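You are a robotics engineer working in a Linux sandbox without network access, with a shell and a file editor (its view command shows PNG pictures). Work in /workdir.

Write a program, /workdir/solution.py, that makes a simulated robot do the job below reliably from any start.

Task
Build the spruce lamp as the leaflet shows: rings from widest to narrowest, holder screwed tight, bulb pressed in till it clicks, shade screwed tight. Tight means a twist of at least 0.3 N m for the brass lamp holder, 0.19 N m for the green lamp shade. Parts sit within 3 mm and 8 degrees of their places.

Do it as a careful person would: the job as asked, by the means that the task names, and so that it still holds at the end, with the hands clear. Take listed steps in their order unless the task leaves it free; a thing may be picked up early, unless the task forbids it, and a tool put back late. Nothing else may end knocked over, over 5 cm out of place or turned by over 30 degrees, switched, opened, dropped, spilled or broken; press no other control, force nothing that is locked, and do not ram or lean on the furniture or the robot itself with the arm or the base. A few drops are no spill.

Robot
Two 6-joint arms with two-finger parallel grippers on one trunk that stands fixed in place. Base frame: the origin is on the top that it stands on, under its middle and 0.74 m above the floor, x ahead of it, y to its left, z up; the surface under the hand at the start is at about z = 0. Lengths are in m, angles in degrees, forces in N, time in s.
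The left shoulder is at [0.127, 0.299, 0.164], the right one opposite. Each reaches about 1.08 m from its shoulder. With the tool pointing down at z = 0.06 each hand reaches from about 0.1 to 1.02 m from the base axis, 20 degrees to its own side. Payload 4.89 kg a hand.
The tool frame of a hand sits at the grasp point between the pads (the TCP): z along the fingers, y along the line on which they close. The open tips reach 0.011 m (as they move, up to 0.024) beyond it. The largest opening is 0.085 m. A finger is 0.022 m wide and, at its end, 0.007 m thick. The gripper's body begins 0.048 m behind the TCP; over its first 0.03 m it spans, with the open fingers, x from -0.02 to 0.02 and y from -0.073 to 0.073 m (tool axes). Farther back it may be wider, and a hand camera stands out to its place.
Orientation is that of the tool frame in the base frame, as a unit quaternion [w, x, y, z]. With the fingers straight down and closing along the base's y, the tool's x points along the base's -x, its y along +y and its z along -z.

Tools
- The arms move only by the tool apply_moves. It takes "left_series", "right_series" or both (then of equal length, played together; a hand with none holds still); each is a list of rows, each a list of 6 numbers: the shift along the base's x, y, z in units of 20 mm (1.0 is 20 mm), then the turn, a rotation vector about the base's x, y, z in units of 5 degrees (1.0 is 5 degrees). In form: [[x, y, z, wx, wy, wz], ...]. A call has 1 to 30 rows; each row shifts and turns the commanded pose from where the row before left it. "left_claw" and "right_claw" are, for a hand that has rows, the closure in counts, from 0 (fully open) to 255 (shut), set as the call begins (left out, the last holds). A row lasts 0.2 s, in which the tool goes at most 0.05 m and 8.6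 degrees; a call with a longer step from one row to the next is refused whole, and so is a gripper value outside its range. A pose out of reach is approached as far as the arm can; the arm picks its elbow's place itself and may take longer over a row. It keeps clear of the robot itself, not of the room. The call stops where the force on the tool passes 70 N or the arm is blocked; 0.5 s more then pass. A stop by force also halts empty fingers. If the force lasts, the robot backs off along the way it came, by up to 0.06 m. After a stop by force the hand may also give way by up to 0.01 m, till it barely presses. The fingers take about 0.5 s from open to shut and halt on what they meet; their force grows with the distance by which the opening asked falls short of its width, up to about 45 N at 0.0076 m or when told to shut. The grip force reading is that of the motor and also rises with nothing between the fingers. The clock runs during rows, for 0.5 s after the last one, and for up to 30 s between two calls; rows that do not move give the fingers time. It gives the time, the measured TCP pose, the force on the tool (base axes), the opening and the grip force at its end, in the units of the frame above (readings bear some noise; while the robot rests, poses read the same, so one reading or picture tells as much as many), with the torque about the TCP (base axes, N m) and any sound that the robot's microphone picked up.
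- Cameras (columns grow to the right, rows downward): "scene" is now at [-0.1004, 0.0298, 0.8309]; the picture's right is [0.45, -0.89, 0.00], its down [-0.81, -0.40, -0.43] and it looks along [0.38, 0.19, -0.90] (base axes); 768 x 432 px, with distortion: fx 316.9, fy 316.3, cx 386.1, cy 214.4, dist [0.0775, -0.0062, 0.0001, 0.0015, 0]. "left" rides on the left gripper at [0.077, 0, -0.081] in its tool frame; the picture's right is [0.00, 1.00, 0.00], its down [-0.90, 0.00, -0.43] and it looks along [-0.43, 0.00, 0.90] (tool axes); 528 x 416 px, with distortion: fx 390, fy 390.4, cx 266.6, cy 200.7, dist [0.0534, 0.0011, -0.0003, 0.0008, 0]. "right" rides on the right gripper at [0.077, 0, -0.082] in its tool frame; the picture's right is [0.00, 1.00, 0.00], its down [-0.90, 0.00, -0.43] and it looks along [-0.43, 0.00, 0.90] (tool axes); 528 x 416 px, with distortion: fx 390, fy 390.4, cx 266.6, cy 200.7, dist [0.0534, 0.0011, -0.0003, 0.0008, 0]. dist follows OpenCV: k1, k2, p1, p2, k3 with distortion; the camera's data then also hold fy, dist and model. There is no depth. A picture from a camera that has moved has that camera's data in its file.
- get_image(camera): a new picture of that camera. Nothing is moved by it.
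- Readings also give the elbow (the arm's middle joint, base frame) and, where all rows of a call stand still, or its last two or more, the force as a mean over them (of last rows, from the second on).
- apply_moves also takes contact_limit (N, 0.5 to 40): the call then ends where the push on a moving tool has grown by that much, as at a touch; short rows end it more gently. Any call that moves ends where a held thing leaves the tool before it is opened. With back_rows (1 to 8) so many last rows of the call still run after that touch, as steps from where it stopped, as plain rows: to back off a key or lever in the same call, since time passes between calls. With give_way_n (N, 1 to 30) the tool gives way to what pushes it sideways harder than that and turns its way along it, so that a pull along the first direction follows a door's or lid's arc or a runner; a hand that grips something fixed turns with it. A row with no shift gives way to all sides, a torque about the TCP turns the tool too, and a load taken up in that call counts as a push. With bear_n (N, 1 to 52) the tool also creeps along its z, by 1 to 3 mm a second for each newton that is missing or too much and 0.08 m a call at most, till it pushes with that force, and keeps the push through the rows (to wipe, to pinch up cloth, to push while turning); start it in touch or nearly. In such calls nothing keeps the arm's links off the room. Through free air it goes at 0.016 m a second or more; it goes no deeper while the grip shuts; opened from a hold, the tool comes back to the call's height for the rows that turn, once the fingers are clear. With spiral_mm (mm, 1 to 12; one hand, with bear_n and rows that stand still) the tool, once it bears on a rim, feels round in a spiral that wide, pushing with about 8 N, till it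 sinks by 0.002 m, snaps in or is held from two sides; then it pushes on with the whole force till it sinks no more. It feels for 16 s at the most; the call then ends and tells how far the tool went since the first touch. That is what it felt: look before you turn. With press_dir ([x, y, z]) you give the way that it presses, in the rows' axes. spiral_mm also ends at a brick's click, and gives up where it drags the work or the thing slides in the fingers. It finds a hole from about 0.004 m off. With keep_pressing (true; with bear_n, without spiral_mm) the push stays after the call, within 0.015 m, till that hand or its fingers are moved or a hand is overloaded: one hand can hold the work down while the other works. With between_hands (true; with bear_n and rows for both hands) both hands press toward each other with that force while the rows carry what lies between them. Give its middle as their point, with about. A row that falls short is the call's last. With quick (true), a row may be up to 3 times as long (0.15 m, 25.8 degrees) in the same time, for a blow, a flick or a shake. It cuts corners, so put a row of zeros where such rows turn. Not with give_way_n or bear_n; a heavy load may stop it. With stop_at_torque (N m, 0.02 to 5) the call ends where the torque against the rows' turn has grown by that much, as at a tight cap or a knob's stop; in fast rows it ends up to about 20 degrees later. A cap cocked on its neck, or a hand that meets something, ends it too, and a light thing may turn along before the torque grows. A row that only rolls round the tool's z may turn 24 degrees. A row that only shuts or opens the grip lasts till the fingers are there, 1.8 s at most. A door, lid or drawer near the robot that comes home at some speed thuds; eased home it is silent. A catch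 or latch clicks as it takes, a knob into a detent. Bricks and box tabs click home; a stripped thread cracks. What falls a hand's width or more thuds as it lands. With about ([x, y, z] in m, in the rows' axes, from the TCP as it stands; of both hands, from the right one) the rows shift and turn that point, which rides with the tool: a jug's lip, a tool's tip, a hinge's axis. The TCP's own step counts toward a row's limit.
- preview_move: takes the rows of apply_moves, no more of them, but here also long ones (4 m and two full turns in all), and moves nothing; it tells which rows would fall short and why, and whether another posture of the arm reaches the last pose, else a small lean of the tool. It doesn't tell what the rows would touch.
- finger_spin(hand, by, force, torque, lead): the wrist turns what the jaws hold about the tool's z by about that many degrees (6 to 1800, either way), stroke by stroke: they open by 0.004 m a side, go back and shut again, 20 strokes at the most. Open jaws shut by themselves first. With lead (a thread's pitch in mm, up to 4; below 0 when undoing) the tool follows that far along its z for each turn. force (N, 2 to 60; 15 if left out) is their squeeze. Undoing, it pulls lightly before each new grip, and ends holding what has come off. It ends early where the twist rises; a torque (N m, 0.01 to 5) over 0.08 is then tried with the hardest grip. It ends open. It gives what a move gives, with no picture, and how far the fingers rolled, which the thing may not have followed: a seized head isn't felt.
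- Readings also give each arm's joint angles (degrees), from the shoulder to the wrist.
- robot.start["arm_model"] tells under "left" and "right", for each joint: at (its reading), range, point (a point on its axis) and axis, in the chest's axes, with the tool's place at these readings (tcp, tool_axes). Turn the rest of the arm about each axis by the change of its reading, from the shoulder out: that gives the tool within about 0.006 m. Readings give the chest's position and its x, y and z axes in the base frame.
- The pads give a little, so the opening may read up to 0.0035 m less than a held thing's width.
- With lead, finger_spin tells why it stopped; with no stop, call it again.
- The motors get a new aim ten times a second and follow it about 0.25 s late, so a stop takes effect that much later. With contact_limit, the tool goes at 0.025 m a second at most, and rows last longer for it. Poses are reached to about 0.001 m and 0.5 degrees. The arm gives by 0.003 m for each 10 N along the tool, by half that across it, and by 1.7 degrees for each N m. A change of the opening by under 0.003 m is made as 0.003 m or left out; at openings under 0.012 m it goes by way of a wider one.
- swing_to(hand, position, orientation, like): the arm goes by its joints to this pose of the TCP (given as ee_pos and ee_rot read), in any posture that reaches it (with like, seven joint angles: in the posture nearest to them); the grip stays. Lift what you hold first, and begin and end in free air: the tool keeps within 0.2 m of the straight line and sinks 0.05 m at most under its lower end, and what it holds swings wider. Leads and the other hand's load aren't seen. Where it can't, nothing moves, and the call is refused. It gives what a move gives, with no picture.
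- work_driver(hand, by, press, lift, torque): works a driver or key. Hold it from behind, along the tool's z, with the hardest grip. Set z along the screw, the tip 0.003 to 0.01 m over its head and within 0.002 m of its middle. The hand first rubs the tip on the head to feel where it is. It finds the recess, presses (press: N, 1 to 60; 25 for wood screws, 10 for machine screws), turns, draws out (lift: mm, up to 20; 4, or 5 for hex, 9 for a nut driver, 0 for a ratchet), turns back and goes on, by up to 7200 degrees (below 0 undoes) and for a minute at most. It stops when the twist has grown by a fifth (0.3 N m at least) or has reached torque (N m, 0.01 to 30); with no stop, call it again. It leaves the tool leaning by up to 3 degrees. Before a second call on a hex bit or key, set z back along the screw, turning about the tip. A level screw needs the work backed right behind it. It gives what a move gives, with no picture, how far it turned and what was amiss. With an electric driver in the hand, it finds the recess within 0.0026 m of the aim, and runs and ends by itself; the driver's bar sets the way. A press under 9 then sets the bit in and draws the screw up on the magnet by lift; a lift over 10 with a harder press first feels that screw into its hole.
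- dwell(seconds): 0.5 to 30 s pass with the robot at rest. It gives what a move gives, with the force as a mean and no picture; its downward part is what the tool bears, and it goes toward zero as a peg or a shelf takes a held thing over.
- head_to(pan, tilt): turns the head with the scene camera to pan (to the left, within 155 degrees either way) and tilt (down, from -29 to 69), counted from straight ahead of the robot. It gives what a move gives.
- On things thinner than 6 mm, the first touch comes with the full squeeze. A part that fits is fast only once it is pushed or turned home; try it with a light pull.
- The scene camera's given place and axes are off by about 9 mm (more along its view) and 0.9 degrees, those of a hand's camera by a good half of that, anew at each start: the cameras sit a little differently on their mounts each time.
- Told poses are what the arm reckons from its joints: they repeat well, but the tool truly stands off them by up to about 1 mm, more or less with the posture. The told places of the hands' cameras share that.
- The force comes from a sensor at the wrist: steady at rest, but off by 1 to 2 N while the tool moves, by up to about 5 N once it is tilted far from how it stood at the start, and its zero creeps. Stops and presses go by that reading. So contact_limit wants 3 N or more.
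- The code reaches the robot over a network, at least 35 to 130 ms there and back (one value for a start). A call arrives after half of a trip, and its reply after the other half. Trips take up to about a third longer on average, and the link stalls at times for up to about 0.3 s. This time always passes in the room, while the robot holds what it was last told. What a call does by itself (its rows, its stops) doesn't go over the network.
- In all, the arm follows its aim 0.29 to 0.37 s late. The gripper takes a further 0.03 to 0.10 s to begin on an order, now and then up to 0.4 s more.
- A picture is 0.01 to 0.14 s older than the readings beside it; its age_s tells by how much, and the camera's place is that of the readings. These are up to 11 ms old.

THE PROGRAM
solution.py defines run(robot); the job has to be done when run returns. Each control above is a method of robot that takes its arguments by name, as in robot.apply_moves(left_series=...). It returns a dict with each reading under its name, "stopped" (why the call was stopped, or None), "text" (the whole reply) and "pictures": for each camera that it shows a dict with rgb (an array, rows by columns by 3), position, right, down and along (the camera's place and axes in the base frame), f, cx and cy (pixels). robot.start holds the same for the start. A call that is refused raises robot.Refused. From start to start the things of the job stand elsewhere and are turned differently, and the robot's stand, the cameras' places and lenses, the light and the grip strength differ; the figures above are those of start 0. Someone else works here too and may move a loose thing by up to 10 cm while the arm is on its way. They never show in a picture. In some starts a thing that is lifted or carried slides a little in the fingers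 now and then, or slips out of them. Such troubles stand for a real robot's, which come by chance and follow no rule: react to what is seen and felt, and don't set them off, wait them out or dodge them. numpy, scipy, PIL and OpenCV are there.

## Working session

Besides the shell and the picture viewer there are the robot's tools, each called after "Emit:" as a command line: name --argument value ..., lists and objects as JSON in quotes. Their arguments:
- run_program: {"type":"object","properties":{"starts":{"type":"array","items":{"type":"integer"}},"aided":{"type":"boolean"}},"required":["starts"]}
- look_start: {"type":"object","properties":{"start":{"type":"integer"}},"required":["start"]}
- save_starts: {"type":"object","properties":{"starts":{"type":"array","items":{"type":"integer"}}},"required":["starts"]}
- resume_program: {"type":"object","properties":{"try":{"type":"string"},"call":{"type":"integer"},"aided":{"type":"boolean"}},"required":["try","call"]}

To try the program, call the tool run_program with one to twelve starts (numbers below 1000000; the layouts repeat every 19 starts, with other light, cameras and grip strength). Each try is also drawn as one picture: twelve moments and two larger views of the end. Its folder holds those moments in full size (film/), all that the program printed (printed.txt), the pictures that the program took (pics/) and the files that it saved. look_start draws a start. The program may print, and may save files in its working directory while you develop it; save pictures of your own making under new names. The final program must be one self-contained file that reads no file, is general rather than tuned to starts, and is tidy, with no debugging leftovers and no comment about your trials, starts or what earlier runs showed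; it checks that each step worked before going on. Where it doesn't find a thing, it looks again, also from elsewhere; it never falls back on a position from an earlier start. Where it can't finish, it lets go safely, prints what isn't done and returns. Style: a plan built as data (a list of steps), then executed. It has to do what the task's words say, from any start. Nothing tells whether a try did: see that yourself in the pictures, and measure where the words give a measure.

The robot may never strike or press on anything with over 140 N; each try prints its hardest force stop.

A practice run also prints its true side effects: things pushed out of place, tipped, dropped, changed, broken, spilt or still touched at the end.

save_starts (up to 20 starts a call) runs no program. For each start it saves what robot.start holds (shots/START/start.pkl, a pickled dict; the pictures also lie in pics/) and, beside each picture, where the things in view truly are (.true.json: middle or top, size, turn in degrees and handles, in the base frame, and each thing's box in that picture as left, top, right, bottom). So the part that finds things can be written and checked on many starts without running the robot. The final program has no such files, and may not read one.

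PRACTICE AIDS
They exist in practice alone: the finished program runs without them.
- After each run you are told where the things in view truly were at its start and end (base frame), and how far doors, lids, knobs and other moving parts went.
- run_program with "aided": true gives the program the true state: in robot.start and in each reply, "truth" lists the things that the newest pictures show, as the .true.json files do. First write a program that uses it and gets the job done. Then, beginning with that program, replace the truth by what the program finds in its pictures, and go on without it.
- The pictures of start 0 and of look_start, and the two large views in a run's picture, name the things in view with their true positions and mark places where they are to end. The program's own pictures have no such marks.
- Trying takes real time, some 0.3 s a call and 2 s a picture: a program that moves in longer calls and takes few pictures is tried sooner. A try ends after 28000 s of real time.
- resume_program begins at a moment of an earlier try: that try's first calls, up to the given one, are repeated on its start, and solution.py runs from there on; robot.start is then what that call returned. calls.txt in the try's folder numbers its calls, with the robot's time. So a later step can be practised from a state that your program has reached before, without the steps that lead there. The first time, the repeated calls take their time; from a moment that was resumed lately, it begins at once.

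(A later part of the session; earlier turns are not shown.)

View /workdir/m_0.png

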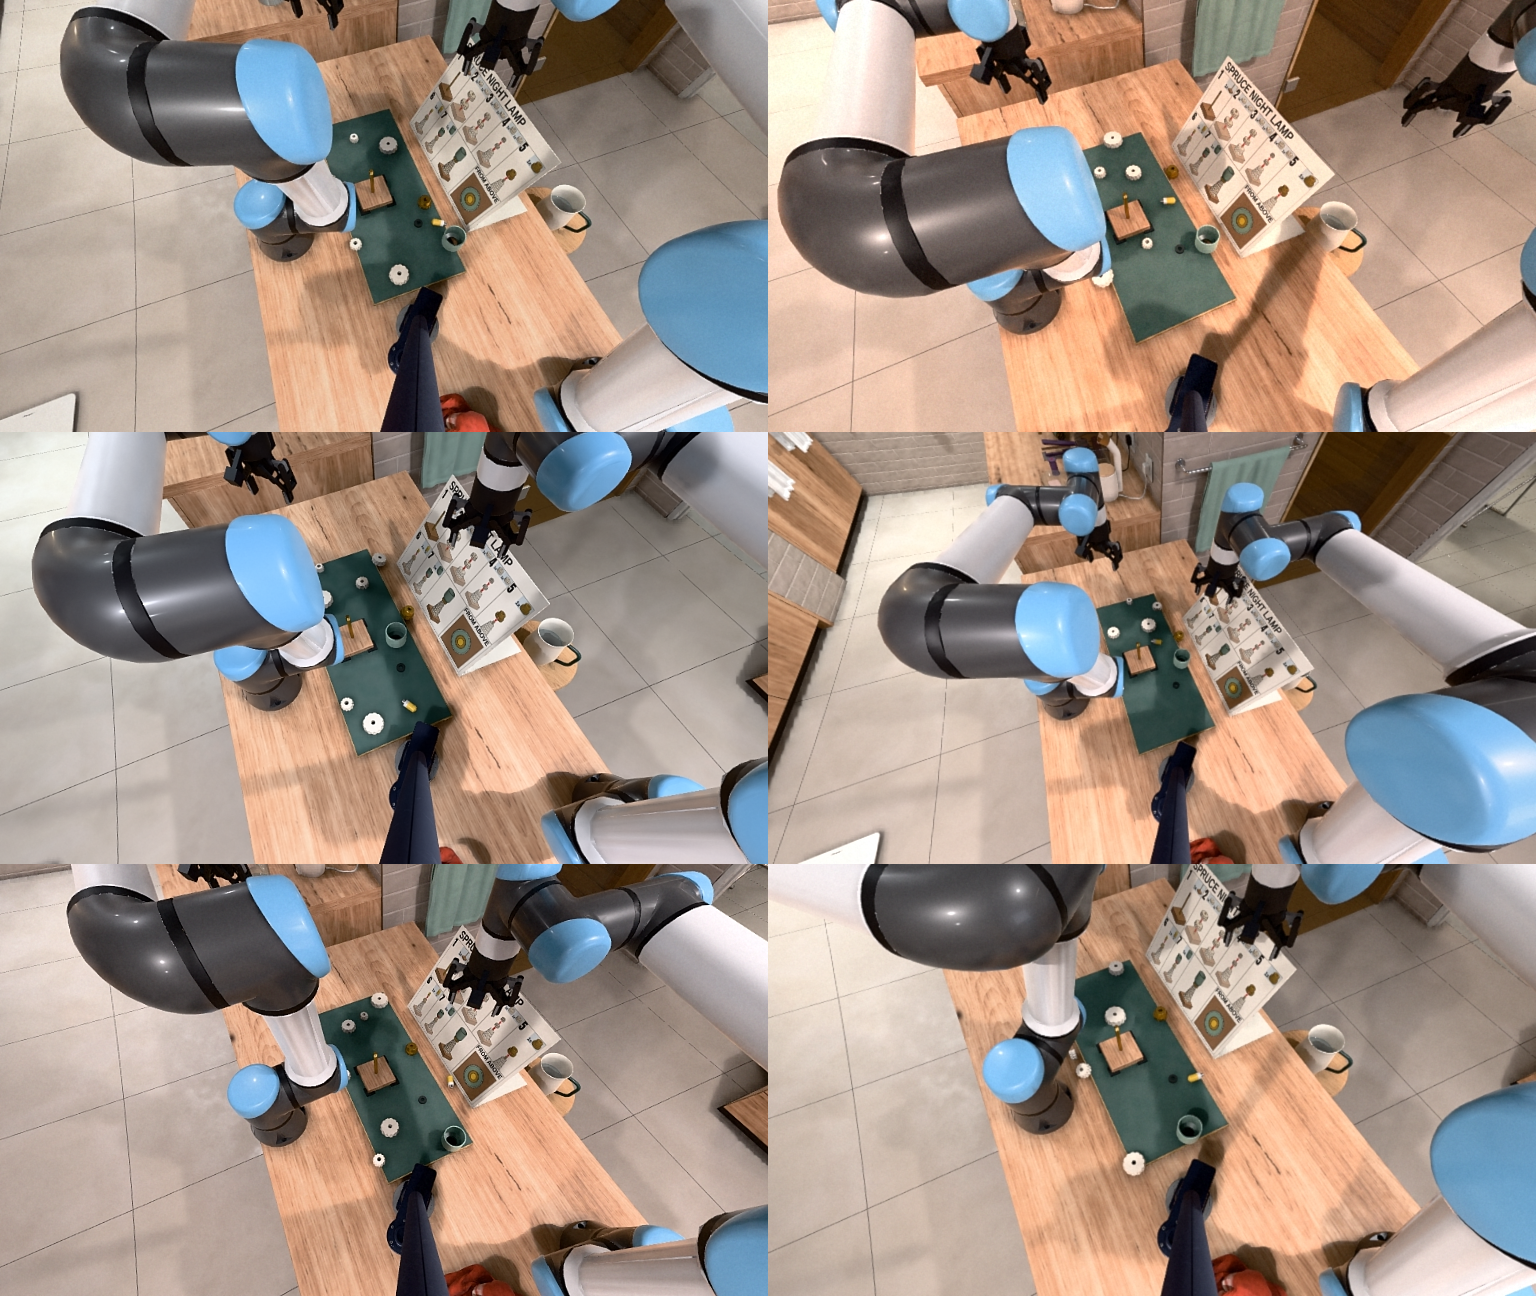

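View /workdir/m_6.png

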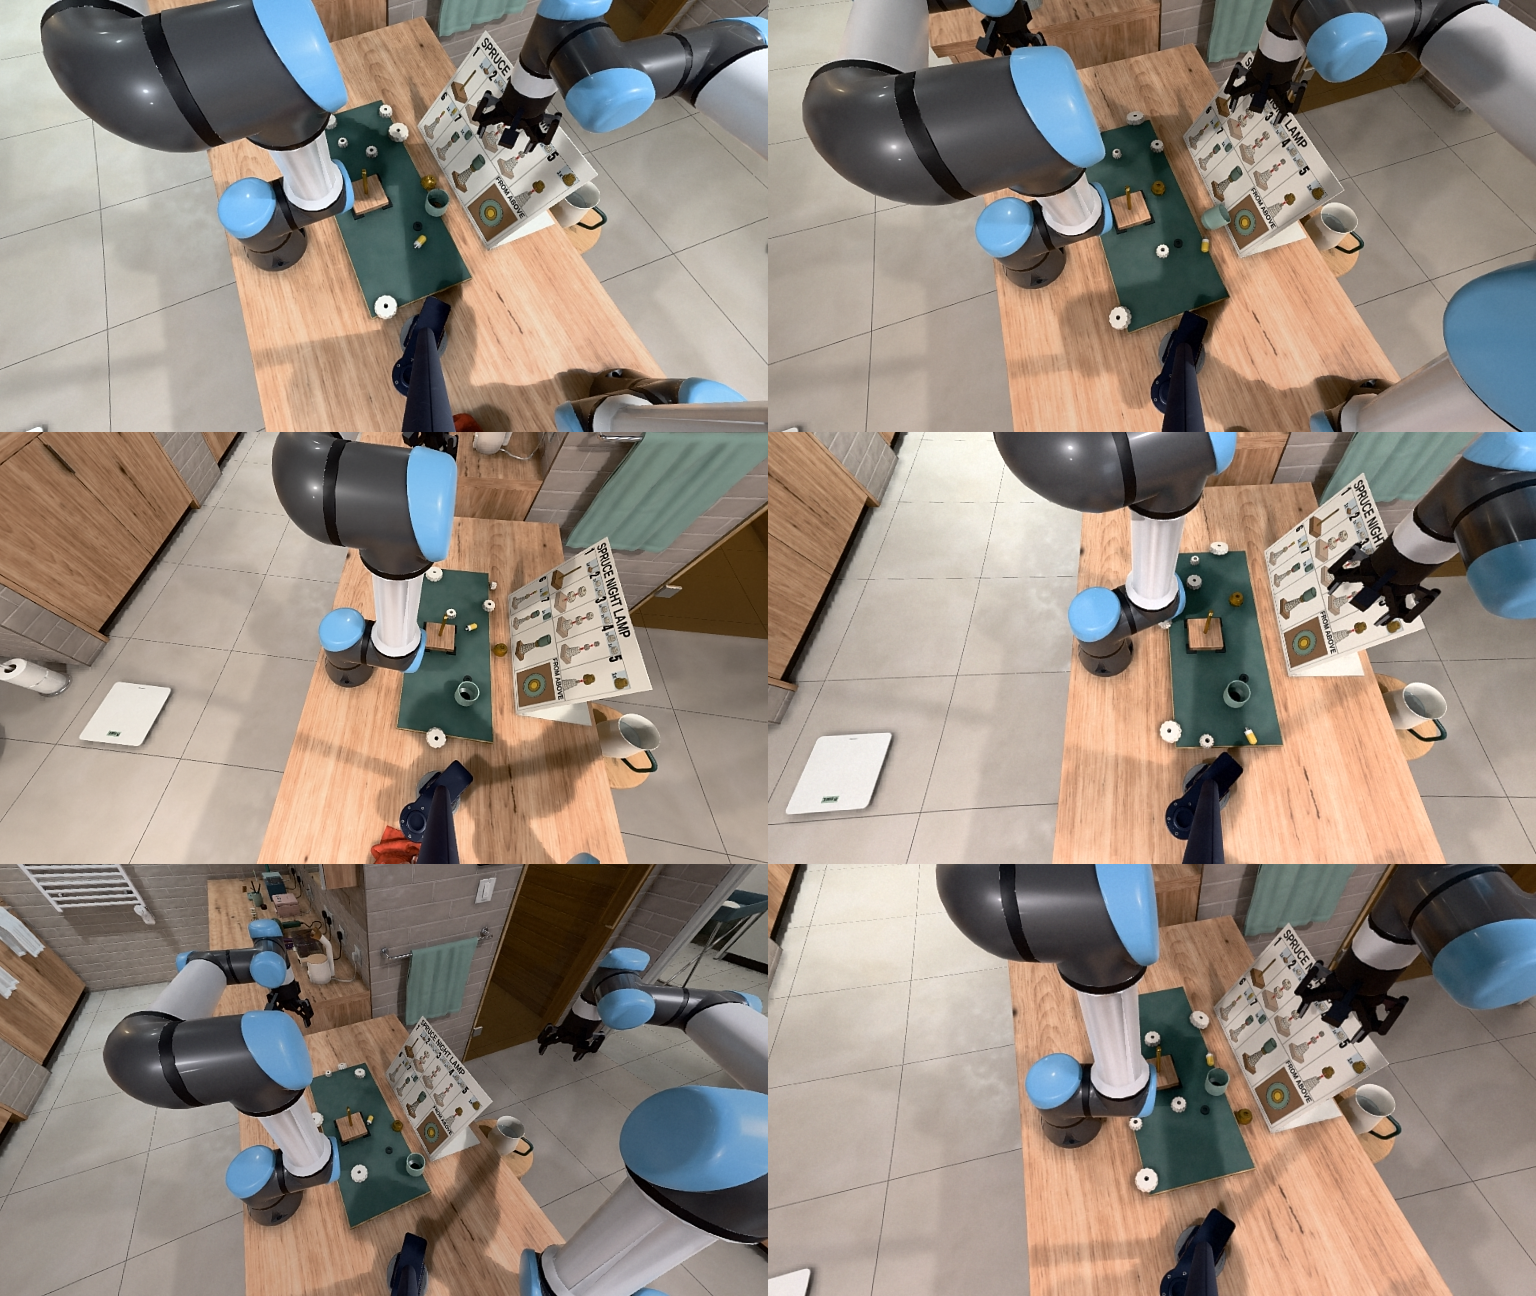

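View /workdir/m_12.png

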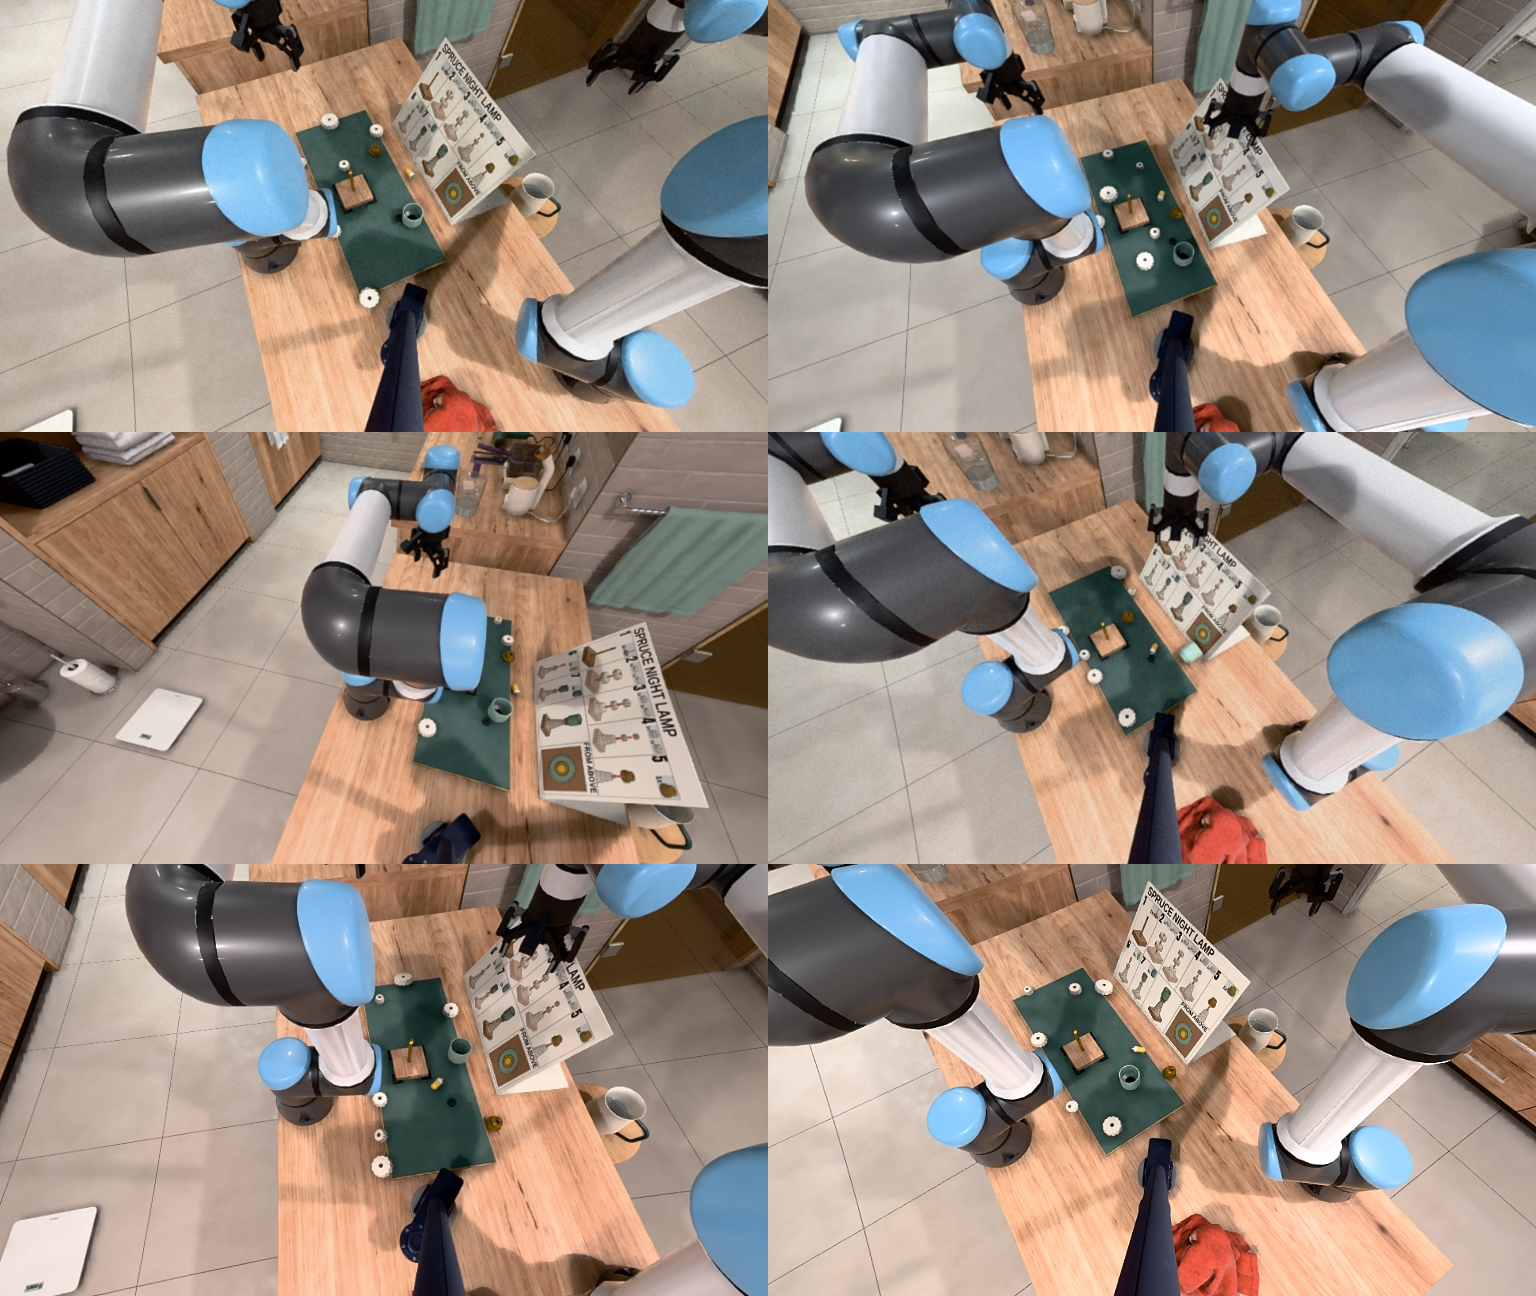

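```bash
mkdir -p /workdir/dev; cd /workdir; cat > dev/base.py <<'E'
import numpy as np, cv2, pickle, json
from scipy.spatial.transform import Rotation as Rot

def quat_R(q): return Rot.from_quat([q[1],q[2],q[3],q[0]]).as_matrix()
def R_quat(R):
    q=Rot.from_matrix(R).as_quat(); return [float(q[3]),float(q[0]),float(q[1]),float(q[2])]
def rot(axis,deg):
    a=np.array(axis,float); return Rot.from_rotvec(a/np.linalg.norm(a)*np.radians(deg)).as_matrix()
DOWN=np.diag([-1.,1,-1])
def down(yaw): return rot([0,0,1],yaw)@DOWN
CAM_P=np.array([0.077,0,-0.081]); CAM_R=np.array([[0,1,0],[-0.902,0,-0.431],[-0.431,0,0.902]]).T
def cam_pose(eye,at,up=(0,0,1)):
    eye=np.array(eye,float); z=np.array(at,float)-eye; z/=np.linalg.norm(z)
    x=np.cross(z,up); x/=np.linalg.norm(x); y=np.cross(z,x)
    R=Rot.from_matrix(np.c_[x,y,z]@CAM_R.T).as_matrix()
    return eye-R@CAM_P,R
class Bot:
    def __init__(s,robot):
        s.r=robot; s.last=robot.start; s.n=0
    def pose(s,h): return np.array(s.last[h+'_ee_pos']),quat_R(s.last[h+'_ee_rot'])
    def call(s,name,show=False,**k):
        r=getattr(s.r,name)(**k)
        if 'left_ee_pos' in r: s.last=r
        if show: print('>>',name,{a:b for a,b in k.items() if 'series' not in a},'\n',r['text'])
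        elif r.get('stopped'): print('STOP',name,r['stopped'])
        return r
    def rows(s,h,p,R,step=0.04,turn=8):
        p0,R0=s.pose(h); d=np.array(p)-p0; w=np.degrees(Rot.from_matrix(R@R0.T).as_rotvec())
        n=max(1,int(np.ceil(max(np.linalg.norm(d)/step,np.linalg.norm(w)/turn))))
        return [list(map(float,np.r_[d/n/0.02,w/n/5]))]*n
    def move(s,h,p,R=None,step=0.04,turn=8,show=False,**k):
        if R is None: R=s.pose(h)[1]
        rows=s.rows(h,p,R,step,turn)
        while rows:
            r=s.call('apply_moves',show=show,**{h+'_series':rows[:30]},**k); rows=rows[30:]
            if r['stopped']: break
        p1,R1=s.pose(h)
        print(h,'->',np.round(p1,4),'err',np.round((p1-p)*1000,1),round(np.degrees(Rot.from_matrix(R1@R.T).magnitude()),1),s.last[h+'_joint angles'],'F',s.last[h+'_force'])
        return r
    def grip(s,h,c,n=3,show=False):
        r=s.call('apply_moves',show=show,**{h+'_series':[[0]*6]*n,h+'_claw':int(c)})
        print(h,'grip',c,r[h+'_gripper_width'],r[h+'_grasp_force']); return r
    def pic(s,c,name):
        r=s.r.get_image(camera=c); p=r['pictures'][c]
        cv2.imwrite(f'{name}.png',p['rgb'][...,::-1])
        pickle.dump(dict(pic=p,truth=r.get('truth'),state={k:v for k,v in s.last.items() if k not in('pictures',)}),open(f'{name}.pkl','wb'))
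        return r
E
cat > dev/e1.py <<'E'
def run(robot):
    b=Bot(robot)
    print(robot.start.keys()); print(robot.start.get('truth'))
    r=b.move('right',[0.55,-0.3,0.36],show=True); print(r.keys(), list(r['pictures'].keys()) if 'pictures' in r else None)
    r=b.pic('scene','s0'); print(r.keys(), r['text'])
    L=np.array([0.503,0.063,0.133]); n=np.array([-0.73,0.68,0]); t=np.array([0.68,0.73,0])
    b.move('left',[0.36,0.3,0.33],down(-45))
    b.pic('left','a0')
    p,R=cam_pose(L+n*0.24+[0,0,0.22],L); print(p,R)
    print(robot.preview_move(left_series=b.rows('left',p,R))['text'])
    b.move('left',p,R); b.pic('left','a1')
    for i,(u,z) in enumerate([(0.12,0.05),(0,0.05),(-0.12,0.05),(-0.09,-0.05),(0.1,-0.05)]):
        c=L+t*u+[0,0,z]-n*z*0.55
        p,R=cam_pose(c+n*0.15+[0,0,0.14],c)
        b.move('left',p,R); b.pic('left',f'l{i}')
    b.move('left',[0.36,0.25,0.33],down(-45))
    for name,c in [('foot',[0.277,0.262,0.12]),('holder',[0.317,0.115,0.04]),('bulb',[0.276,0.054,0.03]),('shade',[0.237,0.002,0.07]),('cup',[0.25,0.11,0.03]),('ring',[0.453,0.3,0.03])]:
        c=np.array(c)
        b.move('left',b.pose('left')[0]*[1,1,0]+[0,0,0.2])
        R=down(-45); p=c+[0,0,0.05]
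        b.move('left',p*[1,1,0]+[0,0,0.2],R)
        b.move('left',p,R); b.pic('left',name)
    b.move('left',b.pose('left')[0]*[1,1,0]+[0,0,0.25])
    b.pic('scene','s1')
E
cat dev/base.py dev/e1.py > solution.py
```

```text
(no output)
```

Emit:
run_program --starts '[0]' --aided true

```text
start 0: the program ran to its end; ended at 44 s after 44 calls; force stops 0; side effects: none; picture: runs/002_start0/film.png
truly, at the start (base frame, m): porcelain scale ring middle [0.453, 0.3, 0.02], turned 127.0 degrees; porcelain scale ring middle [0.095, 0.091, 0.02], turned -176.0 degrees; porcelain scale ring middle [0.118, 0.233, 0.02], turned -115.0 degrees; porcelain scale ring middle [0.43, 0.409, 0.02], turned 55.0 degrees; brass lamp holder middle [0.317, 0.115, 0.026], turned -179.0 degrees; yellow push-in bulb middle [0.276, 0.054, 0.021], turned -166.0 degrees; green lamp shade middle [0.237, 0.002, 0.042], turned 38.0 degrees; lamp leaflet middle [0.503, 0.063, 0.133], turned -133.0 degrees; lamp work board middle [0.298, 0.241, 0.01], turned -134.0 degrees; lamp foot middle [0.277, 0.262, 0.078], turned -134.0 degrees
truly, at the end (base frame, m): porcelain scale ring middle [0.453, 0.3, 0.02], turned 127.0 degrees; porcelain scale ring middle [0.095, 0.091, 0.02], turned -176.0 degrees; porcelain scale ring middle [0.257, 0.399, 0.017], turned 170.0 degrees; porcelain scale ring middle [0.191, 0.308, 0.02], turned -163.0 degrees; porcelain scale ring middle [0.118, 0.233, 0.02], turned -115.0 degrees; porcelain scale ring middle [0.43, 0.409, 0.02], turned 55.0 degrees; brass lamp holder middle [0.317, 0.115, 0.026], turned -179.0 degrees; yellow push-in bulb middle [0.274, 0.053, 0.021], turned -165.0 degrees; green lamp shade middle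 [0.237, 0.002, 0.042], turned 38.0 degrees; lamp foot middle [0.277, 0.262, 0.078], turned -134.0 degrees; lamp leaflet middle [0.503, 0.063, 0.133], turned -133.0 degrees; lamp work board middle [0.298, 0.241, 0.01], turned -134.0 degrees
[0.3661 0.2227 0.2784] err [-114.8    2.8  153.2] 53.7 [12.5, -36.1, 0.0, 158.5, 185.9, 91.8, -147.4] F [1.1, -1.1, 0.7]
left -> [0.3599 0.2497 0.33  ] err [-0.1 -0.3  0. ] 0.4 [6.9, -24.3, 0.0, 111.3, 87.4, 90.2, -38.2] F [0.0, 0.4, -0.2]
left -> [0.3592 0.2502 0.1994] err [-0.7  0.5 -0.6] 0.2 [6.9, -21.7, 0.0, 129.2, 107.6, 90.4, -38.2] F [0.2, -0.2, 0.3]
left -> [0.2774 0.2614 0.2003] err [ 0.4 -0.6  0.3] 0.2 [6.0, -36.7, 0.0, 135.9, 99.1, 89.8, -39.1] F [0.6, 0.2, 0.2]
left -> [0.2766 0.2622 0.1699] err [-0.4  0.2 -0.1] 0.4 [6.1, -35.5, 0.0, 140.0, 104.3, 90.0, -38.6] F [0.5, 0.3, 0.0]
left -> [0.2763 0.2621 0.2005] err [-0.3 -0.1  0.5] 0.1 [6.1, -36.9, 0.0, 135.9, 99.0, 90.0, -38.6] F [0.3, 0.0, -0.2]
left -> [0.3178 0.1147 0.1994] err [ 0.8 -0.3 -0.6] 0.4 [30.3, -12.2, 0.0, 122.7, 110.3, 90.2, -14.8] F [0.0, 0.7, -0.2]
left -> [0.317  0.1152 0.0904] err [0.  0.2 0.4] 0.3 [30.1, -3.0, 0.0, 133.8, 131.0, 89.8, -15.1] F [0.0, 0.0, 0.3]
left -> [0.3166 0.1157 0.1997] err [-0.4  0.5 -0.3] 0.3 [30.0, -12.8, 0.0, 123.3, 110.9, 89.7, -15.1] F [0.4, -0.1, 0.2]
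left -> [0.2762 0.0532 0.1998] err [ 0.2 -0.8 -0.2] 0.1 [41.1, -8.2, 0.0, 119.6, 111.3, 89.9, -4.0] F [0.6, -0.2, -0.2]
left -> [0.2755 0.0546 0.0813] err [-0.5  0.6  1.3] 0.4 [40.8, 1.8, 0.0, 130.7, 132.4, 89.6, -4.4] F [-0.7, 0.9, 5.8]
left -> [0.2763 0.0548 0.1988] err [ 0.8  0.2 -1.2] 0.4 [41.0, -8.4, 0.0, 119.9, 111.5, 90.0, -4.2] F [-0.3, -0.2, -0.1]
left -> [0.237  0.0013 0.2006] err [ 0.  -0.7  0.6] 0.4 [50.1, -3.9, 0.0, 115.6, 111.5, 90.2, 4.9] F [0.3, 0.1, 0.1]
left -> [0.2367 0.0023 0.1194] err [-0.3  0.3 -0.6] 0.4 [49.9, 1.8, 0.0, 123.6, 125.5, 89.9, 5.2] F [0.1, 0.0, 0.0]
left -> [0.2364 0.0026 0.2004] err [-0.3  0.3  0.4] 0.0 [49.9, -4.3, 0.0, 116.1, 112.0, 89.9, 5.2] F [0.2, 0.0, -0.2]
left -> [0.25   0.1097 0.2   ] err [ 0.  -0.3  0. ] 0.5 [36.6, -18.4, 0.0, 127.0, 108.6, 89.6, -8.6] F [0.0, -0.2, 0.2]
left -> [0.2498 0.1105 0.0799] err [-0.2  0.5 -0.1] 0.5 [37.0, -7.0, 0.0, 139.2, 132.0, 90.3, -7.7] F [-0.1, 0.3, 0.4]
left -> [0.2493 0.1105 0.2003] err [-0.5  0.   0.3] 0.3 [37.0, -18.3, 0.0, 126.9, 108.5, 90.2, -7.7] F [0.0, -0.2, -0.1]
left -> [0.4541 0.3004 0.2   ] err [1.1 0.4 0. ] 0.5 [-2.3, -10.3, 0.0, 121.1, 110.4, 89.7, -47.5] F [0.0, 0.0, 0.2]
left -> [0.4523 0.2996 0.0796] err [-0.7 -0.4 -0.4] 0.5 [-1.8, 0.1, 0.0, 132.9, 133.3, 90.3, -47.1] F [0.2, 0.2, 0.4]
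left -> [0.4517 0.2994 0.2511] err [-0.6 -0.2  1.1] 0.3 [-1.8, -13.1, 0.0, 115.7, 103.0, 90.3, -47.0] F [0.3, -0.1, 0.0]
```

```bash
cd /workdir/runs/002_start0; ls . film pics; head -c 6000 printed.txt | cut -c1-700; head -20 calls.txt | cut -c1-200
```

```text
.:
a0.pkl
a0.png
a1.pkl
a1.png
bulb.pkl
bulb.png
calls.txt
cup.pkl
cup.png
film
film.png
foot.pkl
foot.png
holder.pkl
holder.png
l0.pkl
l0.png
l1.pkl
l1.png
l2.pkl
l2.png
l3.pkl
l3.png
l4.pkl
l4.png
pics
printed.txt
ring.pkl
ring.png
s0.pkl
s0.png
s1.pkl
s1.png
shade.pkl
shade.png
solution.py

film:
00_0s.png
01_3s.png
02_9s.png
03_9s.png
04_18s.png
05_24s.png
06_29s.png
07_34s.png
08_40s.png
09_40s.png
10_44s.png
11_44s.png

pics:
000_left.json
000_left.png
000_right.json
000_right.png
000_scene.json
000_scene.png
002_scene.json
002_scene.png
004_left.json
004_left.png
008_left.json
008_left.png
010_left.json
010_left.png
012_left.json
012_left.png
014_left.json
014_left.png
016_left.json
016_left.png
018_left.json
018_left.png
024_left.json
024_left.png
029_left.json
029_left.png
034_left.json
034_left.png
038_left.json
038_left.png
043_left.json
043_left.png
048_left.json
048_left.png
050_scene.json
050_scene.png
dict_keys(['stopped', 'text', 'clock', 'left_ee_pos', 'left_ee_rot', 'left_force', 'left_ft_torque', 'left_gripper_width', 'left_grasp_force', 'left_joint angles', 'left_elbow', 'right_ee_pos', 'right_ee_rot', 'right_force', 'right_ft_torque', 'right_gripper_width', 'right_grasp_force', 'right_joint angles', 'right_elbow', 'chest position', 'chest axes', 'head pan, tilt', 'truth', 'pictures', 'arm_model'])
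[{'name': 'porcelain scale ring', 'centre': [0.453, 0.3, 0.02], 'size': [0.059, 0.059, 0.016], 'yaw': 127.0, 'tilt': 0, 'foot_top_z': [0.012, 0.028]}, {'name': 'porcelain scale ring', 'centre': [0.095, 0.091, 0.02], 'size': [0.052, 0.052, 0.016], 'yaw': -176.0, 'tilt': 0, 'foot_top_z': [0.012, 0.028]}, {'name': 'porcelain scale ring', 'centre': [0.118, 0.233, 0.02], 'size': [0.033, 0.033, 0.016], 'yaw': -115.0, 'tilt': 0, 'foot_top_z': [0.012, 0.028]}, {'name': 'porcelain scale ring', 'centre': [0.43, 0.409, 0.02], 'size': [0.027, 0.027, 0.016], 'yaw': 55.0, 'tilt': 0, 'foot_top_z': [0.012, 0.028]}, {'name': 'brass lamp holder', 'centre': [0.317, 0.115, 0.026], 'size': [0.04, 0.04, 0.028], '
>> apply_moves {} 
 clock: 2.8
left_ee_pos: [0.4763, 0.4981, 0.3461]
left_ee_rot: [0.0, 0.0, 1.0, 0.0]
left_force: [0.3, -0.2, 0.0]
left_ft_torque: [0.02, 0.02, -0.01]
left_gripper_width: 0.0851
left_grasp_force: 0.1
left_joint angles: [-29.1, -12.3, 0.0, 101.0, 88.7, 90.0, -29.1]
left_elbow: [-0.016, 0.3699, 0.5792]
right_ee_pos: [0.5503, -0.3009, 0.3599]
right_ee_rot: [0.0, 0.0, 1.0, 0.001]
right_force: [-0.1, 0.0, 0.0]
right_ft_torque: [-0.01, 0.0, 0.01]
right_gripper_width: 0.0851
right_grasp_force: 0.2
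right_joint angles: [-1.8, -0.7, 0.0, 88.8, 88.1, 89.9, -1.7]
right_elbow: [0.055, -0.413, 0.5891]
right joints allow a turn about the tool's z of: [170.0, -170.0]
chest position: [-0.0, -0.0, 0.1639]
chest axes: [[1.0, -0.0001, 0.0], [0.0001, 1.0, 0.0], [0.0, 0.0, 1.0]]
head pan, tilt: [26.6, 64.6]
right -> [ 0.5503 -0.3009  0.3599] err [ 0.3 -0.9 -0.1] 0.1 [-1.8, -0.7, 0.0, 88.8, 88.1, 89.9, -1.7] F [-0.1, 0.0, 0.0]
dict_keys(['stopped', 'text', 'clock', 'left_ee_pos', 'left_ee_rot', 'left_force', 'left_ft_torque', 'left_gripper_width', 'left_grasp_force', 'left_joint angles', 'left_elbow', 'right_ee_pos', 'right_ee_rot', 'right_force', 'right_ft_torque', 'right_gripper_width', 'right_grasp_force', 'right_joint angles', 'right_elbow', "right joints allow a turn about the tool's z of", 'chest position', 'chest axes', 'head pan, tilt', 'truth', 'pictures']) []
dict_keys(['stopped', 'text', 'taken', 'truth', 'pictures']) taken
left -> [0.359  0.3    0.3299] err [-1.   0.  -0.1] 0.5 [-2.4, -27.8, 0.0, 113.2, 85.7, 90.4, -47.4] F [0.4, 0.1, 0.7]
[0.36795951 0.18879114 0.25564605] [[ 2.14398088e-01 -6.81603655e-01  6.99606973e-01]
 [-1.99713287e-01 -7.31721571e-01 -6.51688688e-01]
 [ 9.56110905e-01  5.55111512e-17 -2.93005012e-01]]
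left hand would fall short: row 17, 18, 19, 20, 21, 22, 23 (row 17: the arm would meet the robot's body; short by 0.005 m and 7.0 degrees; another posture of the arm reaches the last pose)
left -> [0.3661 0.2227 0.2784] err [-1.9 33.9 22.8] 53.8 [12.6, -36.1, 0.0, 158.5, 186.0, 91.8, -147.4] F [1.0, -1.5, 0.7]
left -> [0.3661 0.2227 0.2784] err [-168.6   25.6   53.2] 53.6 [12.5, -36.1, 0.0, 158.5, 185.9, 91.8, -147.4] F [1.1, -1.2, 0.3]
left -> [0.3661 0.2227 0.2783] err [-87.  113.2  53.1] 53.7 [12.5, -36.1, 0.0, 158.5, 185.9, 91.8, -147.4] F [1.3, -1.3, 0.4]
left -> [0.3661 0.2227 0.2784] err [ -5.4 200.8  53.2] 53.7 [12.5, -36.1, 0.0, 158.5, 185.9, 91.8, -147.4] F [1.3, -1.1, 0.5]
left -> [0.3661 0.2227 0.2784] err [ 14.4 141.5 153.2] 53.7 [12.5, -36.1, 0.0, 158.5, 185.9, 91.8, -147.4] F [1.1, -1.2, 0.6]
left -> [0.3661 0.2227 0.2784] err [-114.8    2.8  153.2] 53.7 [12.5, -36.1, 0.0, 158.5, 185.9, 91.8, -147.4] F [1.1, -1.1, 0.7]
left -> [0.3599 0.2497 0.33  ] err [-0.1 -0.3  0. ] 0.4 [6.9, -24.3, 0.0, 111.3, 87.4, 90.2, -38.2] F [0.0, 0.4, -0.2]
left -> [0.3592 0.2502 0.1994] err [-0.7  0.5 -0.6] 0.2 [6.9, -21.7, 0.0, 129.2, 107.6, 90.4, -38.2] F [0.2, -0.2, 0.3]
left -> [0.2774 0.2614 0.2003] err [ 0.4 -0.6  0.3] 0.2 [6.0, -36.7, 0.0, 135.9, 99.1, 89.8, -39.1] F [0.6, 0.2, 0.2]
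left -> [0.2766 0.2622 0.1699] err [-0.4  0.2 -0.1] 0.4 [6.1, -35.5, 0.0, 140.0, 104.3, 90.0, -38.6] F [0.5, 0.3, 0.0]
left -> [0.2763 0.2621 0.2005] err [-0.3 -0.1  0.5] 0.1 [6.1, -36.9, 0.0, 135.9, 99.0, 90.0, -38.6] F [0.3, 0.0, -0.2]
left -> [0.3178 0.1147 0.1994] err [ 0.8 -0.3 -0.6] 0.4 [30.3, -12.2, 0.0, 122.7, 110.3, 90.2, -14.8] F [0.0, 0.7, -0.2]
left -> [0.317  0.1152 0.0904] err [0.  0.2 0.4] 0.3 [30.1, -3.0, 0.0, 133.8, 131.0, 89.8, -15.1] F [0.0, 0.0, 0.3]
left -> [0.3166 0.1157 0.1997] err [-0.4  0.5 -0.3] 0.3 [30.0, -12.8, 0.0, 123.3, 110.9, 89.7, -15.1] F [0.4, -0.1, 0.2]
left -> [0.2762 0.0532 0.1998] err [ 0.2 -0.8 -0.2] 0.1 [41.1, -8.2, 0.0, 119.6, 111.3, 89.9, -4.0] F [0.6, -0.2, -0.2]
left -> [0.2755 0.0546 0.0813] err [-0.5  0.6  1.3] 0.4 [40.8, 1.8, 0.0, 130.7, 132.4, 89.6, -4.4] F [-0.7, 0.9, 5.8]
left -> [0.2763 0.0548 0.1988] err [ 0.8  0.2 -1.2] 0.4 [41.0, -8.4, 0.0, 119.9, 111.5, 90.0, -4.2] F [-0.3, -0.2, -0.1]
left -> [0.237  0.0013 0.2006] err [ 0.  -0.7  0.6] 0.4 [50.1, -3.9, 0.0, 115.6, 111.5, 9
1 2.8 s apply_moves
2 2.9 s get_image
3 4.8 s apply_moves
4 4.9 s get_image
5 5.0 s preview_move
6 9.0 s apply_moves
7 9.1 s get_image
8 10.0 s apply_moves
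9 10.1 s get_image
10 10.9 s apply_moves
11 11.0 s get_image
12 11.9 s apply_moves
13 12.0 s get_image
14 12.8 s apply_moves
15 12.9 s get_image
16 13.8 s apply_moves
17 13.9 s get_image
18 17.8 s apply_moves
19 19.2 s apply_moves
20 20.5 s apply_moves
```

View /workdir/runs/002_start0/film.png

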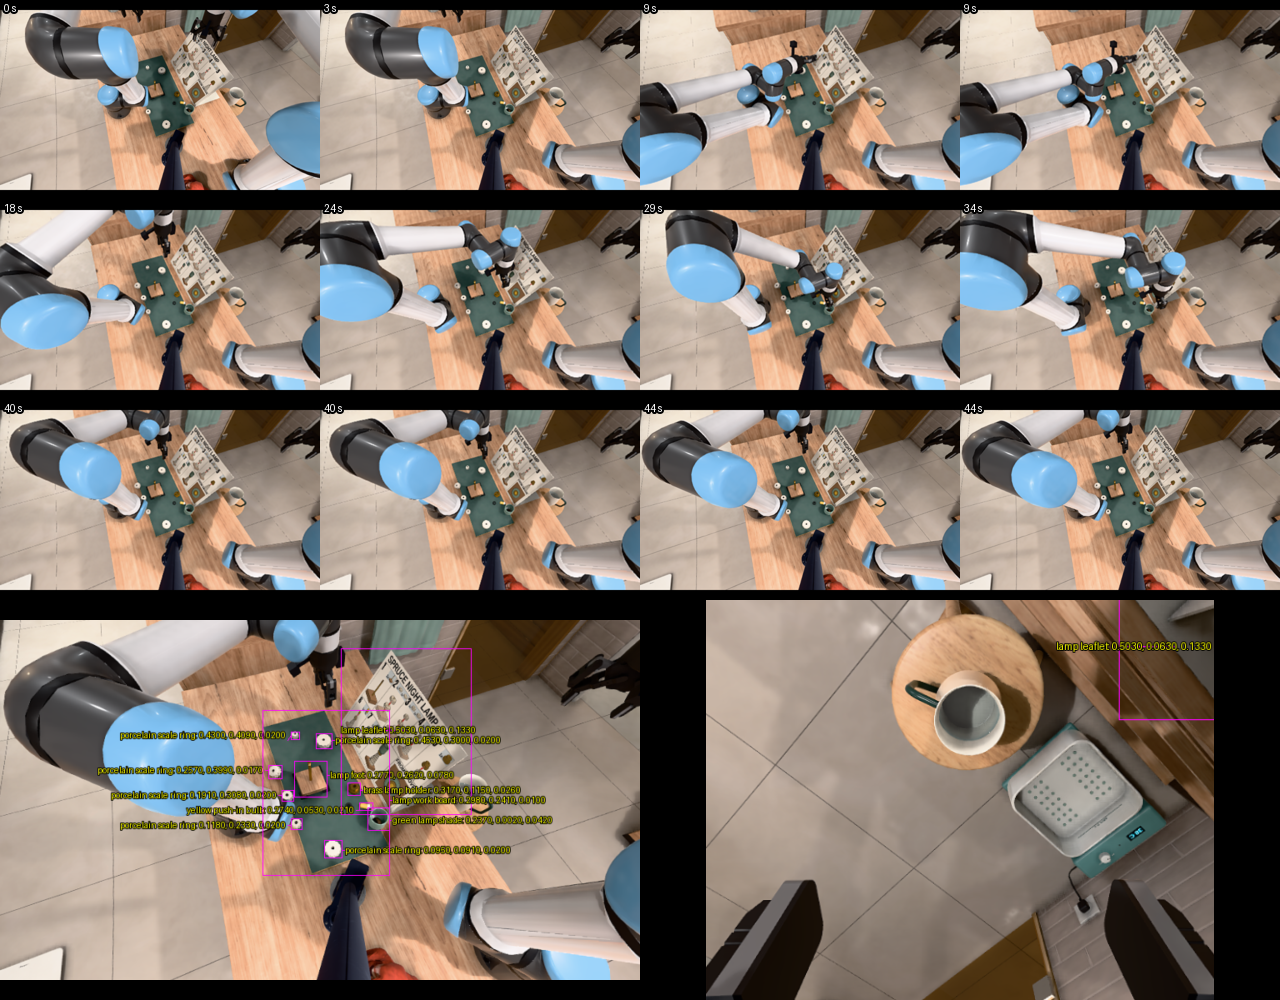

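```bash
cd /workdir; cat > mont.py <<'E'
import sys
from PIL import Image, ImageDraw
out=sys.argv[1]; cols=int(sys.argv[2]); sc=float(sys.argv[3]); fs=sys.argv[4:]
ims=[]
for f in fs:
    crop=None
    if ':' in f: f,c=f.split(':'); crop=tuple(map(int,c.split(',')))
    im=Image.open(f).convert('RGB')
    if crop: im=im.crop(crop)
    im=im.resize((int(im.width*sc),int(im.height*sc)),Image.LANCZOS)
    ImageDraw.Draw(im).text((3,3),f.split('/')[-1][:-4],fill=(255,255,0))
    ims.append(im)
w=max(i.width for i in ims); h=max(i.height for i in ims)
W=Image.new('RGB',(w*cols,h*((len(ims)+cols-1)//cols)))
for i,im in enumerate(ims): W.paste(im,((i%cols)*w,(i//cols)*h))
W.save(out)
E
cd runs/002_start0; python3 ../../mont.py /workdir/m.png 3 1 a0.png a1.png foot.png holder.png bulb.png shade.png cup.png ring.png
```

```text
(no output)
```

View /workdir/m.png

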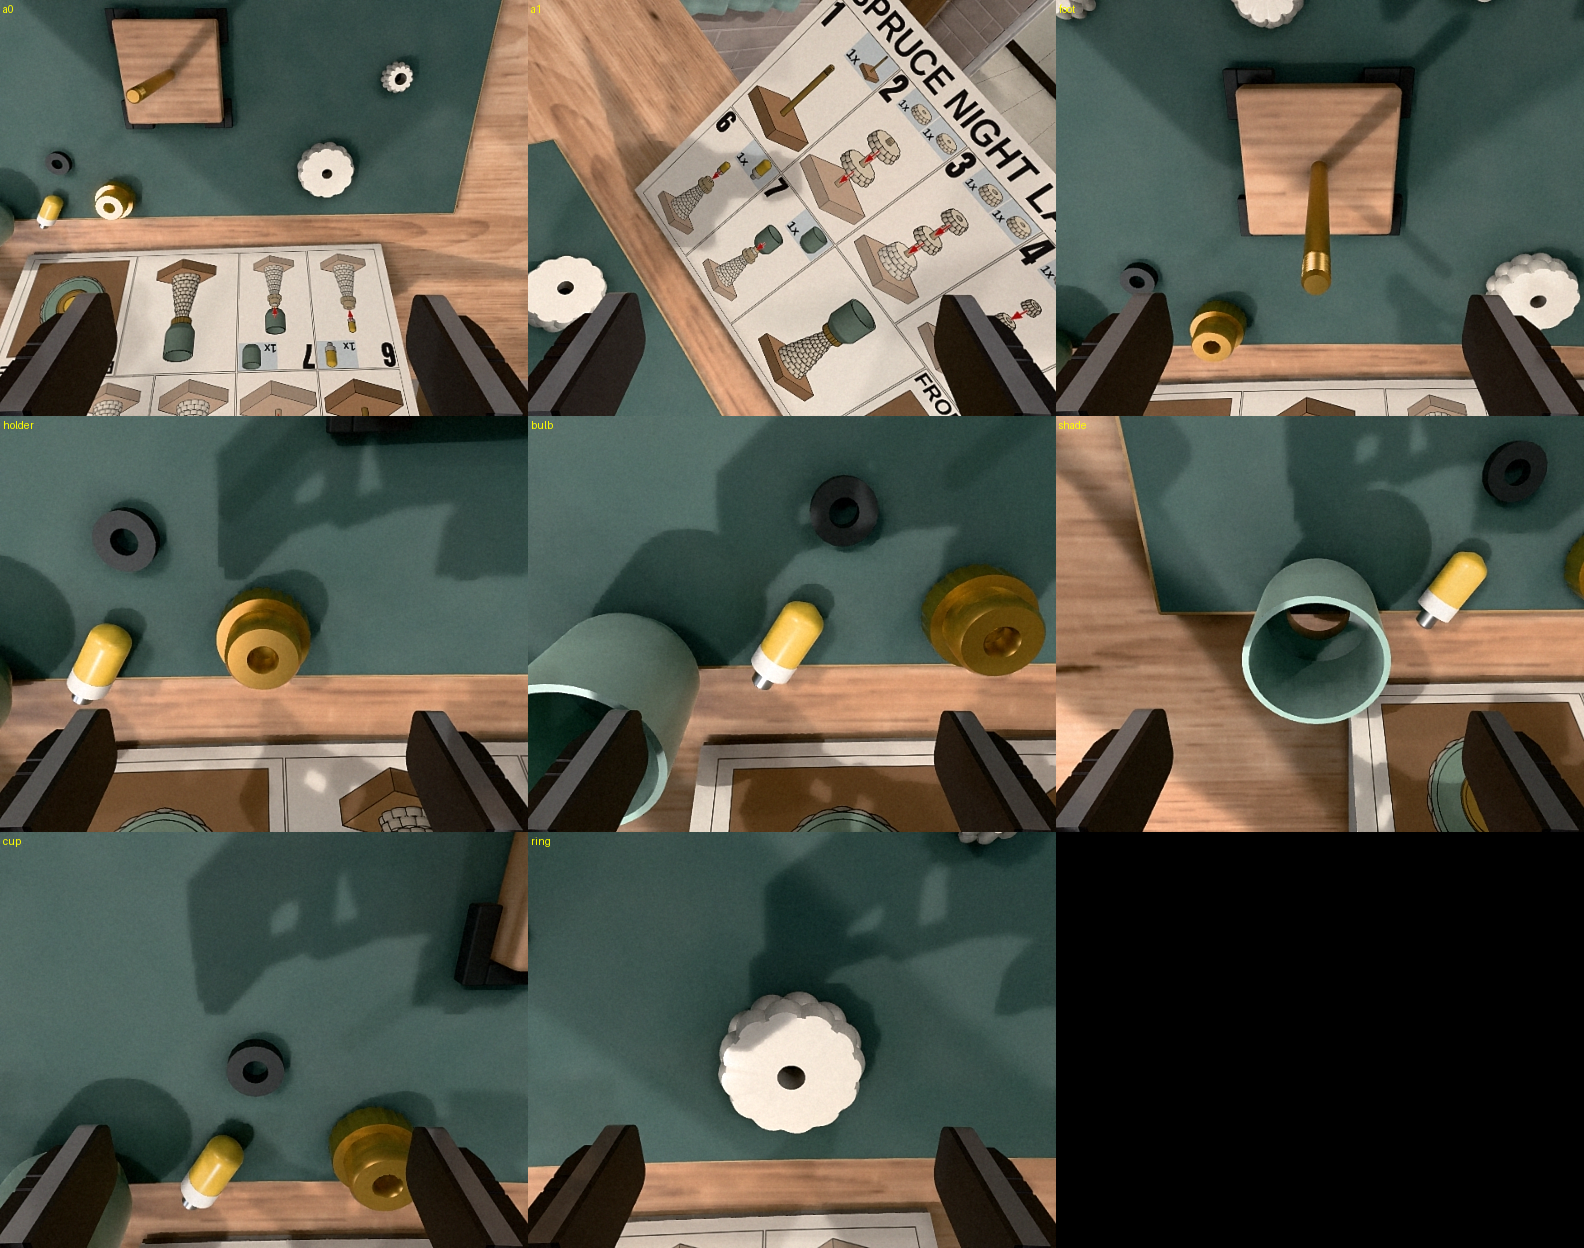

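```bash
cd /workdir; cat > dev/e2.py <<'E'
def run(robot):
    b=Bot(robot)
    r=b.move('right',[0.55,-0.3,0.36])
    L=np.array([0.503,0.063,0.133]); n=np.array([-0.73,0.68,0]); t=np.array([0.68,0.73,0])
    b.move('left',[0.36,0.3,0.33],down(-43))
    R=rot(t,-20)@down(-43)
    print(R[:,2])
    for j,(dn,z) in enumerate([(0.05,0.28),(0.11,0.17)]):
      for i,u in enumerate([0.13,0,-0.13][::1-2*j]):
        p=L+t*u+n*dn; p[2]=z
        b.move('left',p,R); b.pic('left',f'l{j}{i}')
    b.move('left',[0.36,0.25,0.33],down(-45))
E
cat dev/base.py dev/e2.py > solution.py
```

```text
(no output)
```

Emit:
run_program --starts '[0]'

```text
start 0: the program ran to its end; ended at 16 s after 15 calls; force stops 0; side effects: none; picture: runs/003_start0/film.png
truly, at the start (base frame, m): porcelain scale ring middle [0.453, 0.3, 0.02], turned 127.0 degrees; porcelain scale ring middle [0.095, 0.091, 0.02], turned -176.0 degrees; porcelain scale ring middle [0.118, 0.233, 0.02], turned -115.0 degrees; porcelain scale ring middle [0.43, 0.409, 0.02], turned 55.0 degrees; brass lamp holder middle [0.317, 0.115, 0.026], turned -179.0 degrees; yellow push-in bulb middle [0.276, 0.054, 0.021], turned -166.0 degrees; green lamp shade middle [0.237, 0.002, 0.042], turned 38.0 degrees; lamp leaflet middle [0.503, 0.063, 0.133], turned -133.0 degrees; lamp work board middle [0.298, 0.241, 0.01], turned -134.0 degrees; lamp foot middle [0.277, 0.262, 0.078], turned -134.0 degrees
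truly, at the end (base frame, m): porcelain scale ring middle [0.453, 0.3, 0.02], turned 127.0 degrees; porcelain scale ring middle [0.095, 0.091, 0.02], turned -176.0 degrees; porcelain scale ring middle [0.257, 0.399, 0.017], turned 170.0 degrees; porcelain scale ring middle [0.191, 0.308, 0.02], turned -163.0 degrees; porcelain scale ring middle [0.118, 0.233, 0.02], turned -115.0 degrees; porcelain scale ring middle [0.43, 0.409, 0.02], turned 55.0 degrees; brass lamp holder middle [0.317, 0.115, 0.026], turned -179.0 degrees; yellow push-in bulb middle [0.276, 0.054, 0.021], turned -166.0 degrees; green lamp shade middle [0.237, 0.002, 0.042], turned 38.0 degrees; lamp foot middle [0.277, 0.262, 0.078], turned -134.0 degrees; lamp work board middle [0.298, 0.241, 0.01], turned -134.0 degrees; lamp leaflet middle [0.503, 0.063, 0.133], turned -133.0 degrees
right -> [ 0.5503 -0.3009  0.3599] err [ 0.3 -0.9 -0.1] 0.1 [-1.8, -0.7, 0.0, 88.8, 88.1, 89.9, -1.7] F [-0.1, 0.0, 0.0]
left -> [0.3592 0.3001 0.3301] err [-0.8  0.1  0.1] 0.2 [-2.8, -27.8, 0.0, 113.1, 85.5, 90.0, -46.0] F [0.1, 0.2, 0.3]
[ 0.25026352 -0.23312218 -0.93969262]
left -> [0.5555 0.1923 0.2799] err [ 0.6  0.4 -0.1] 0.3 [4.9, -3.2, 0.0, 109.1, 121.6, 77.9, -36.4] F [0.2, 0.1, 0.6]
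left -> [0.4665 0.0967 0.2804] err [ 0.  -0.3  0.4] 0.2 [19.9, -7.5, 0.0, 113.7, 124.8, 82.4, -21.8] F [1.0, 0.4, 0.5]
left -> [0.3779 0.0023 0.2798] err [-0.2  0.2 -0.2] 0.4 [36.8, -6.4, 0.0, 113.3, 127.0, 87.7, -5.5] F [0.8, -0.1, 0.4]
left -> [0.335  0.0436 0.1704] err [0.7 0.7 0.4] 0.3 [35.6, -7.7, 0.0, 132.1, 144.3, 87.2, -7.0] F [0.8, 0.0, 0.6]
left -> [0.422  0.138  0.1702] err [-0.7  0.2  0.2] 0.2 [16.0, -9.5, 0.0, 133.1, 141.7, 81.1, -25.6] F [0.8, -0.5, 0.3]
left -> [0.511  0.2335 0.1697] err [-0.1  0.8 -0.3] 0.2 [-0.6, -4.7, 0.0, 128.2, 138.5, 76.3, -41.8] F [0.7, -0.5, 0.5]
left -> [0.36   0.2488 0.3297] err [ 0.  -1.2 -0.3] 0.3 [6.9, -24.2, 0.0, 111.3, 87.4, 90.0, -37.9] F [0.4, -0.2, -0.3]
```

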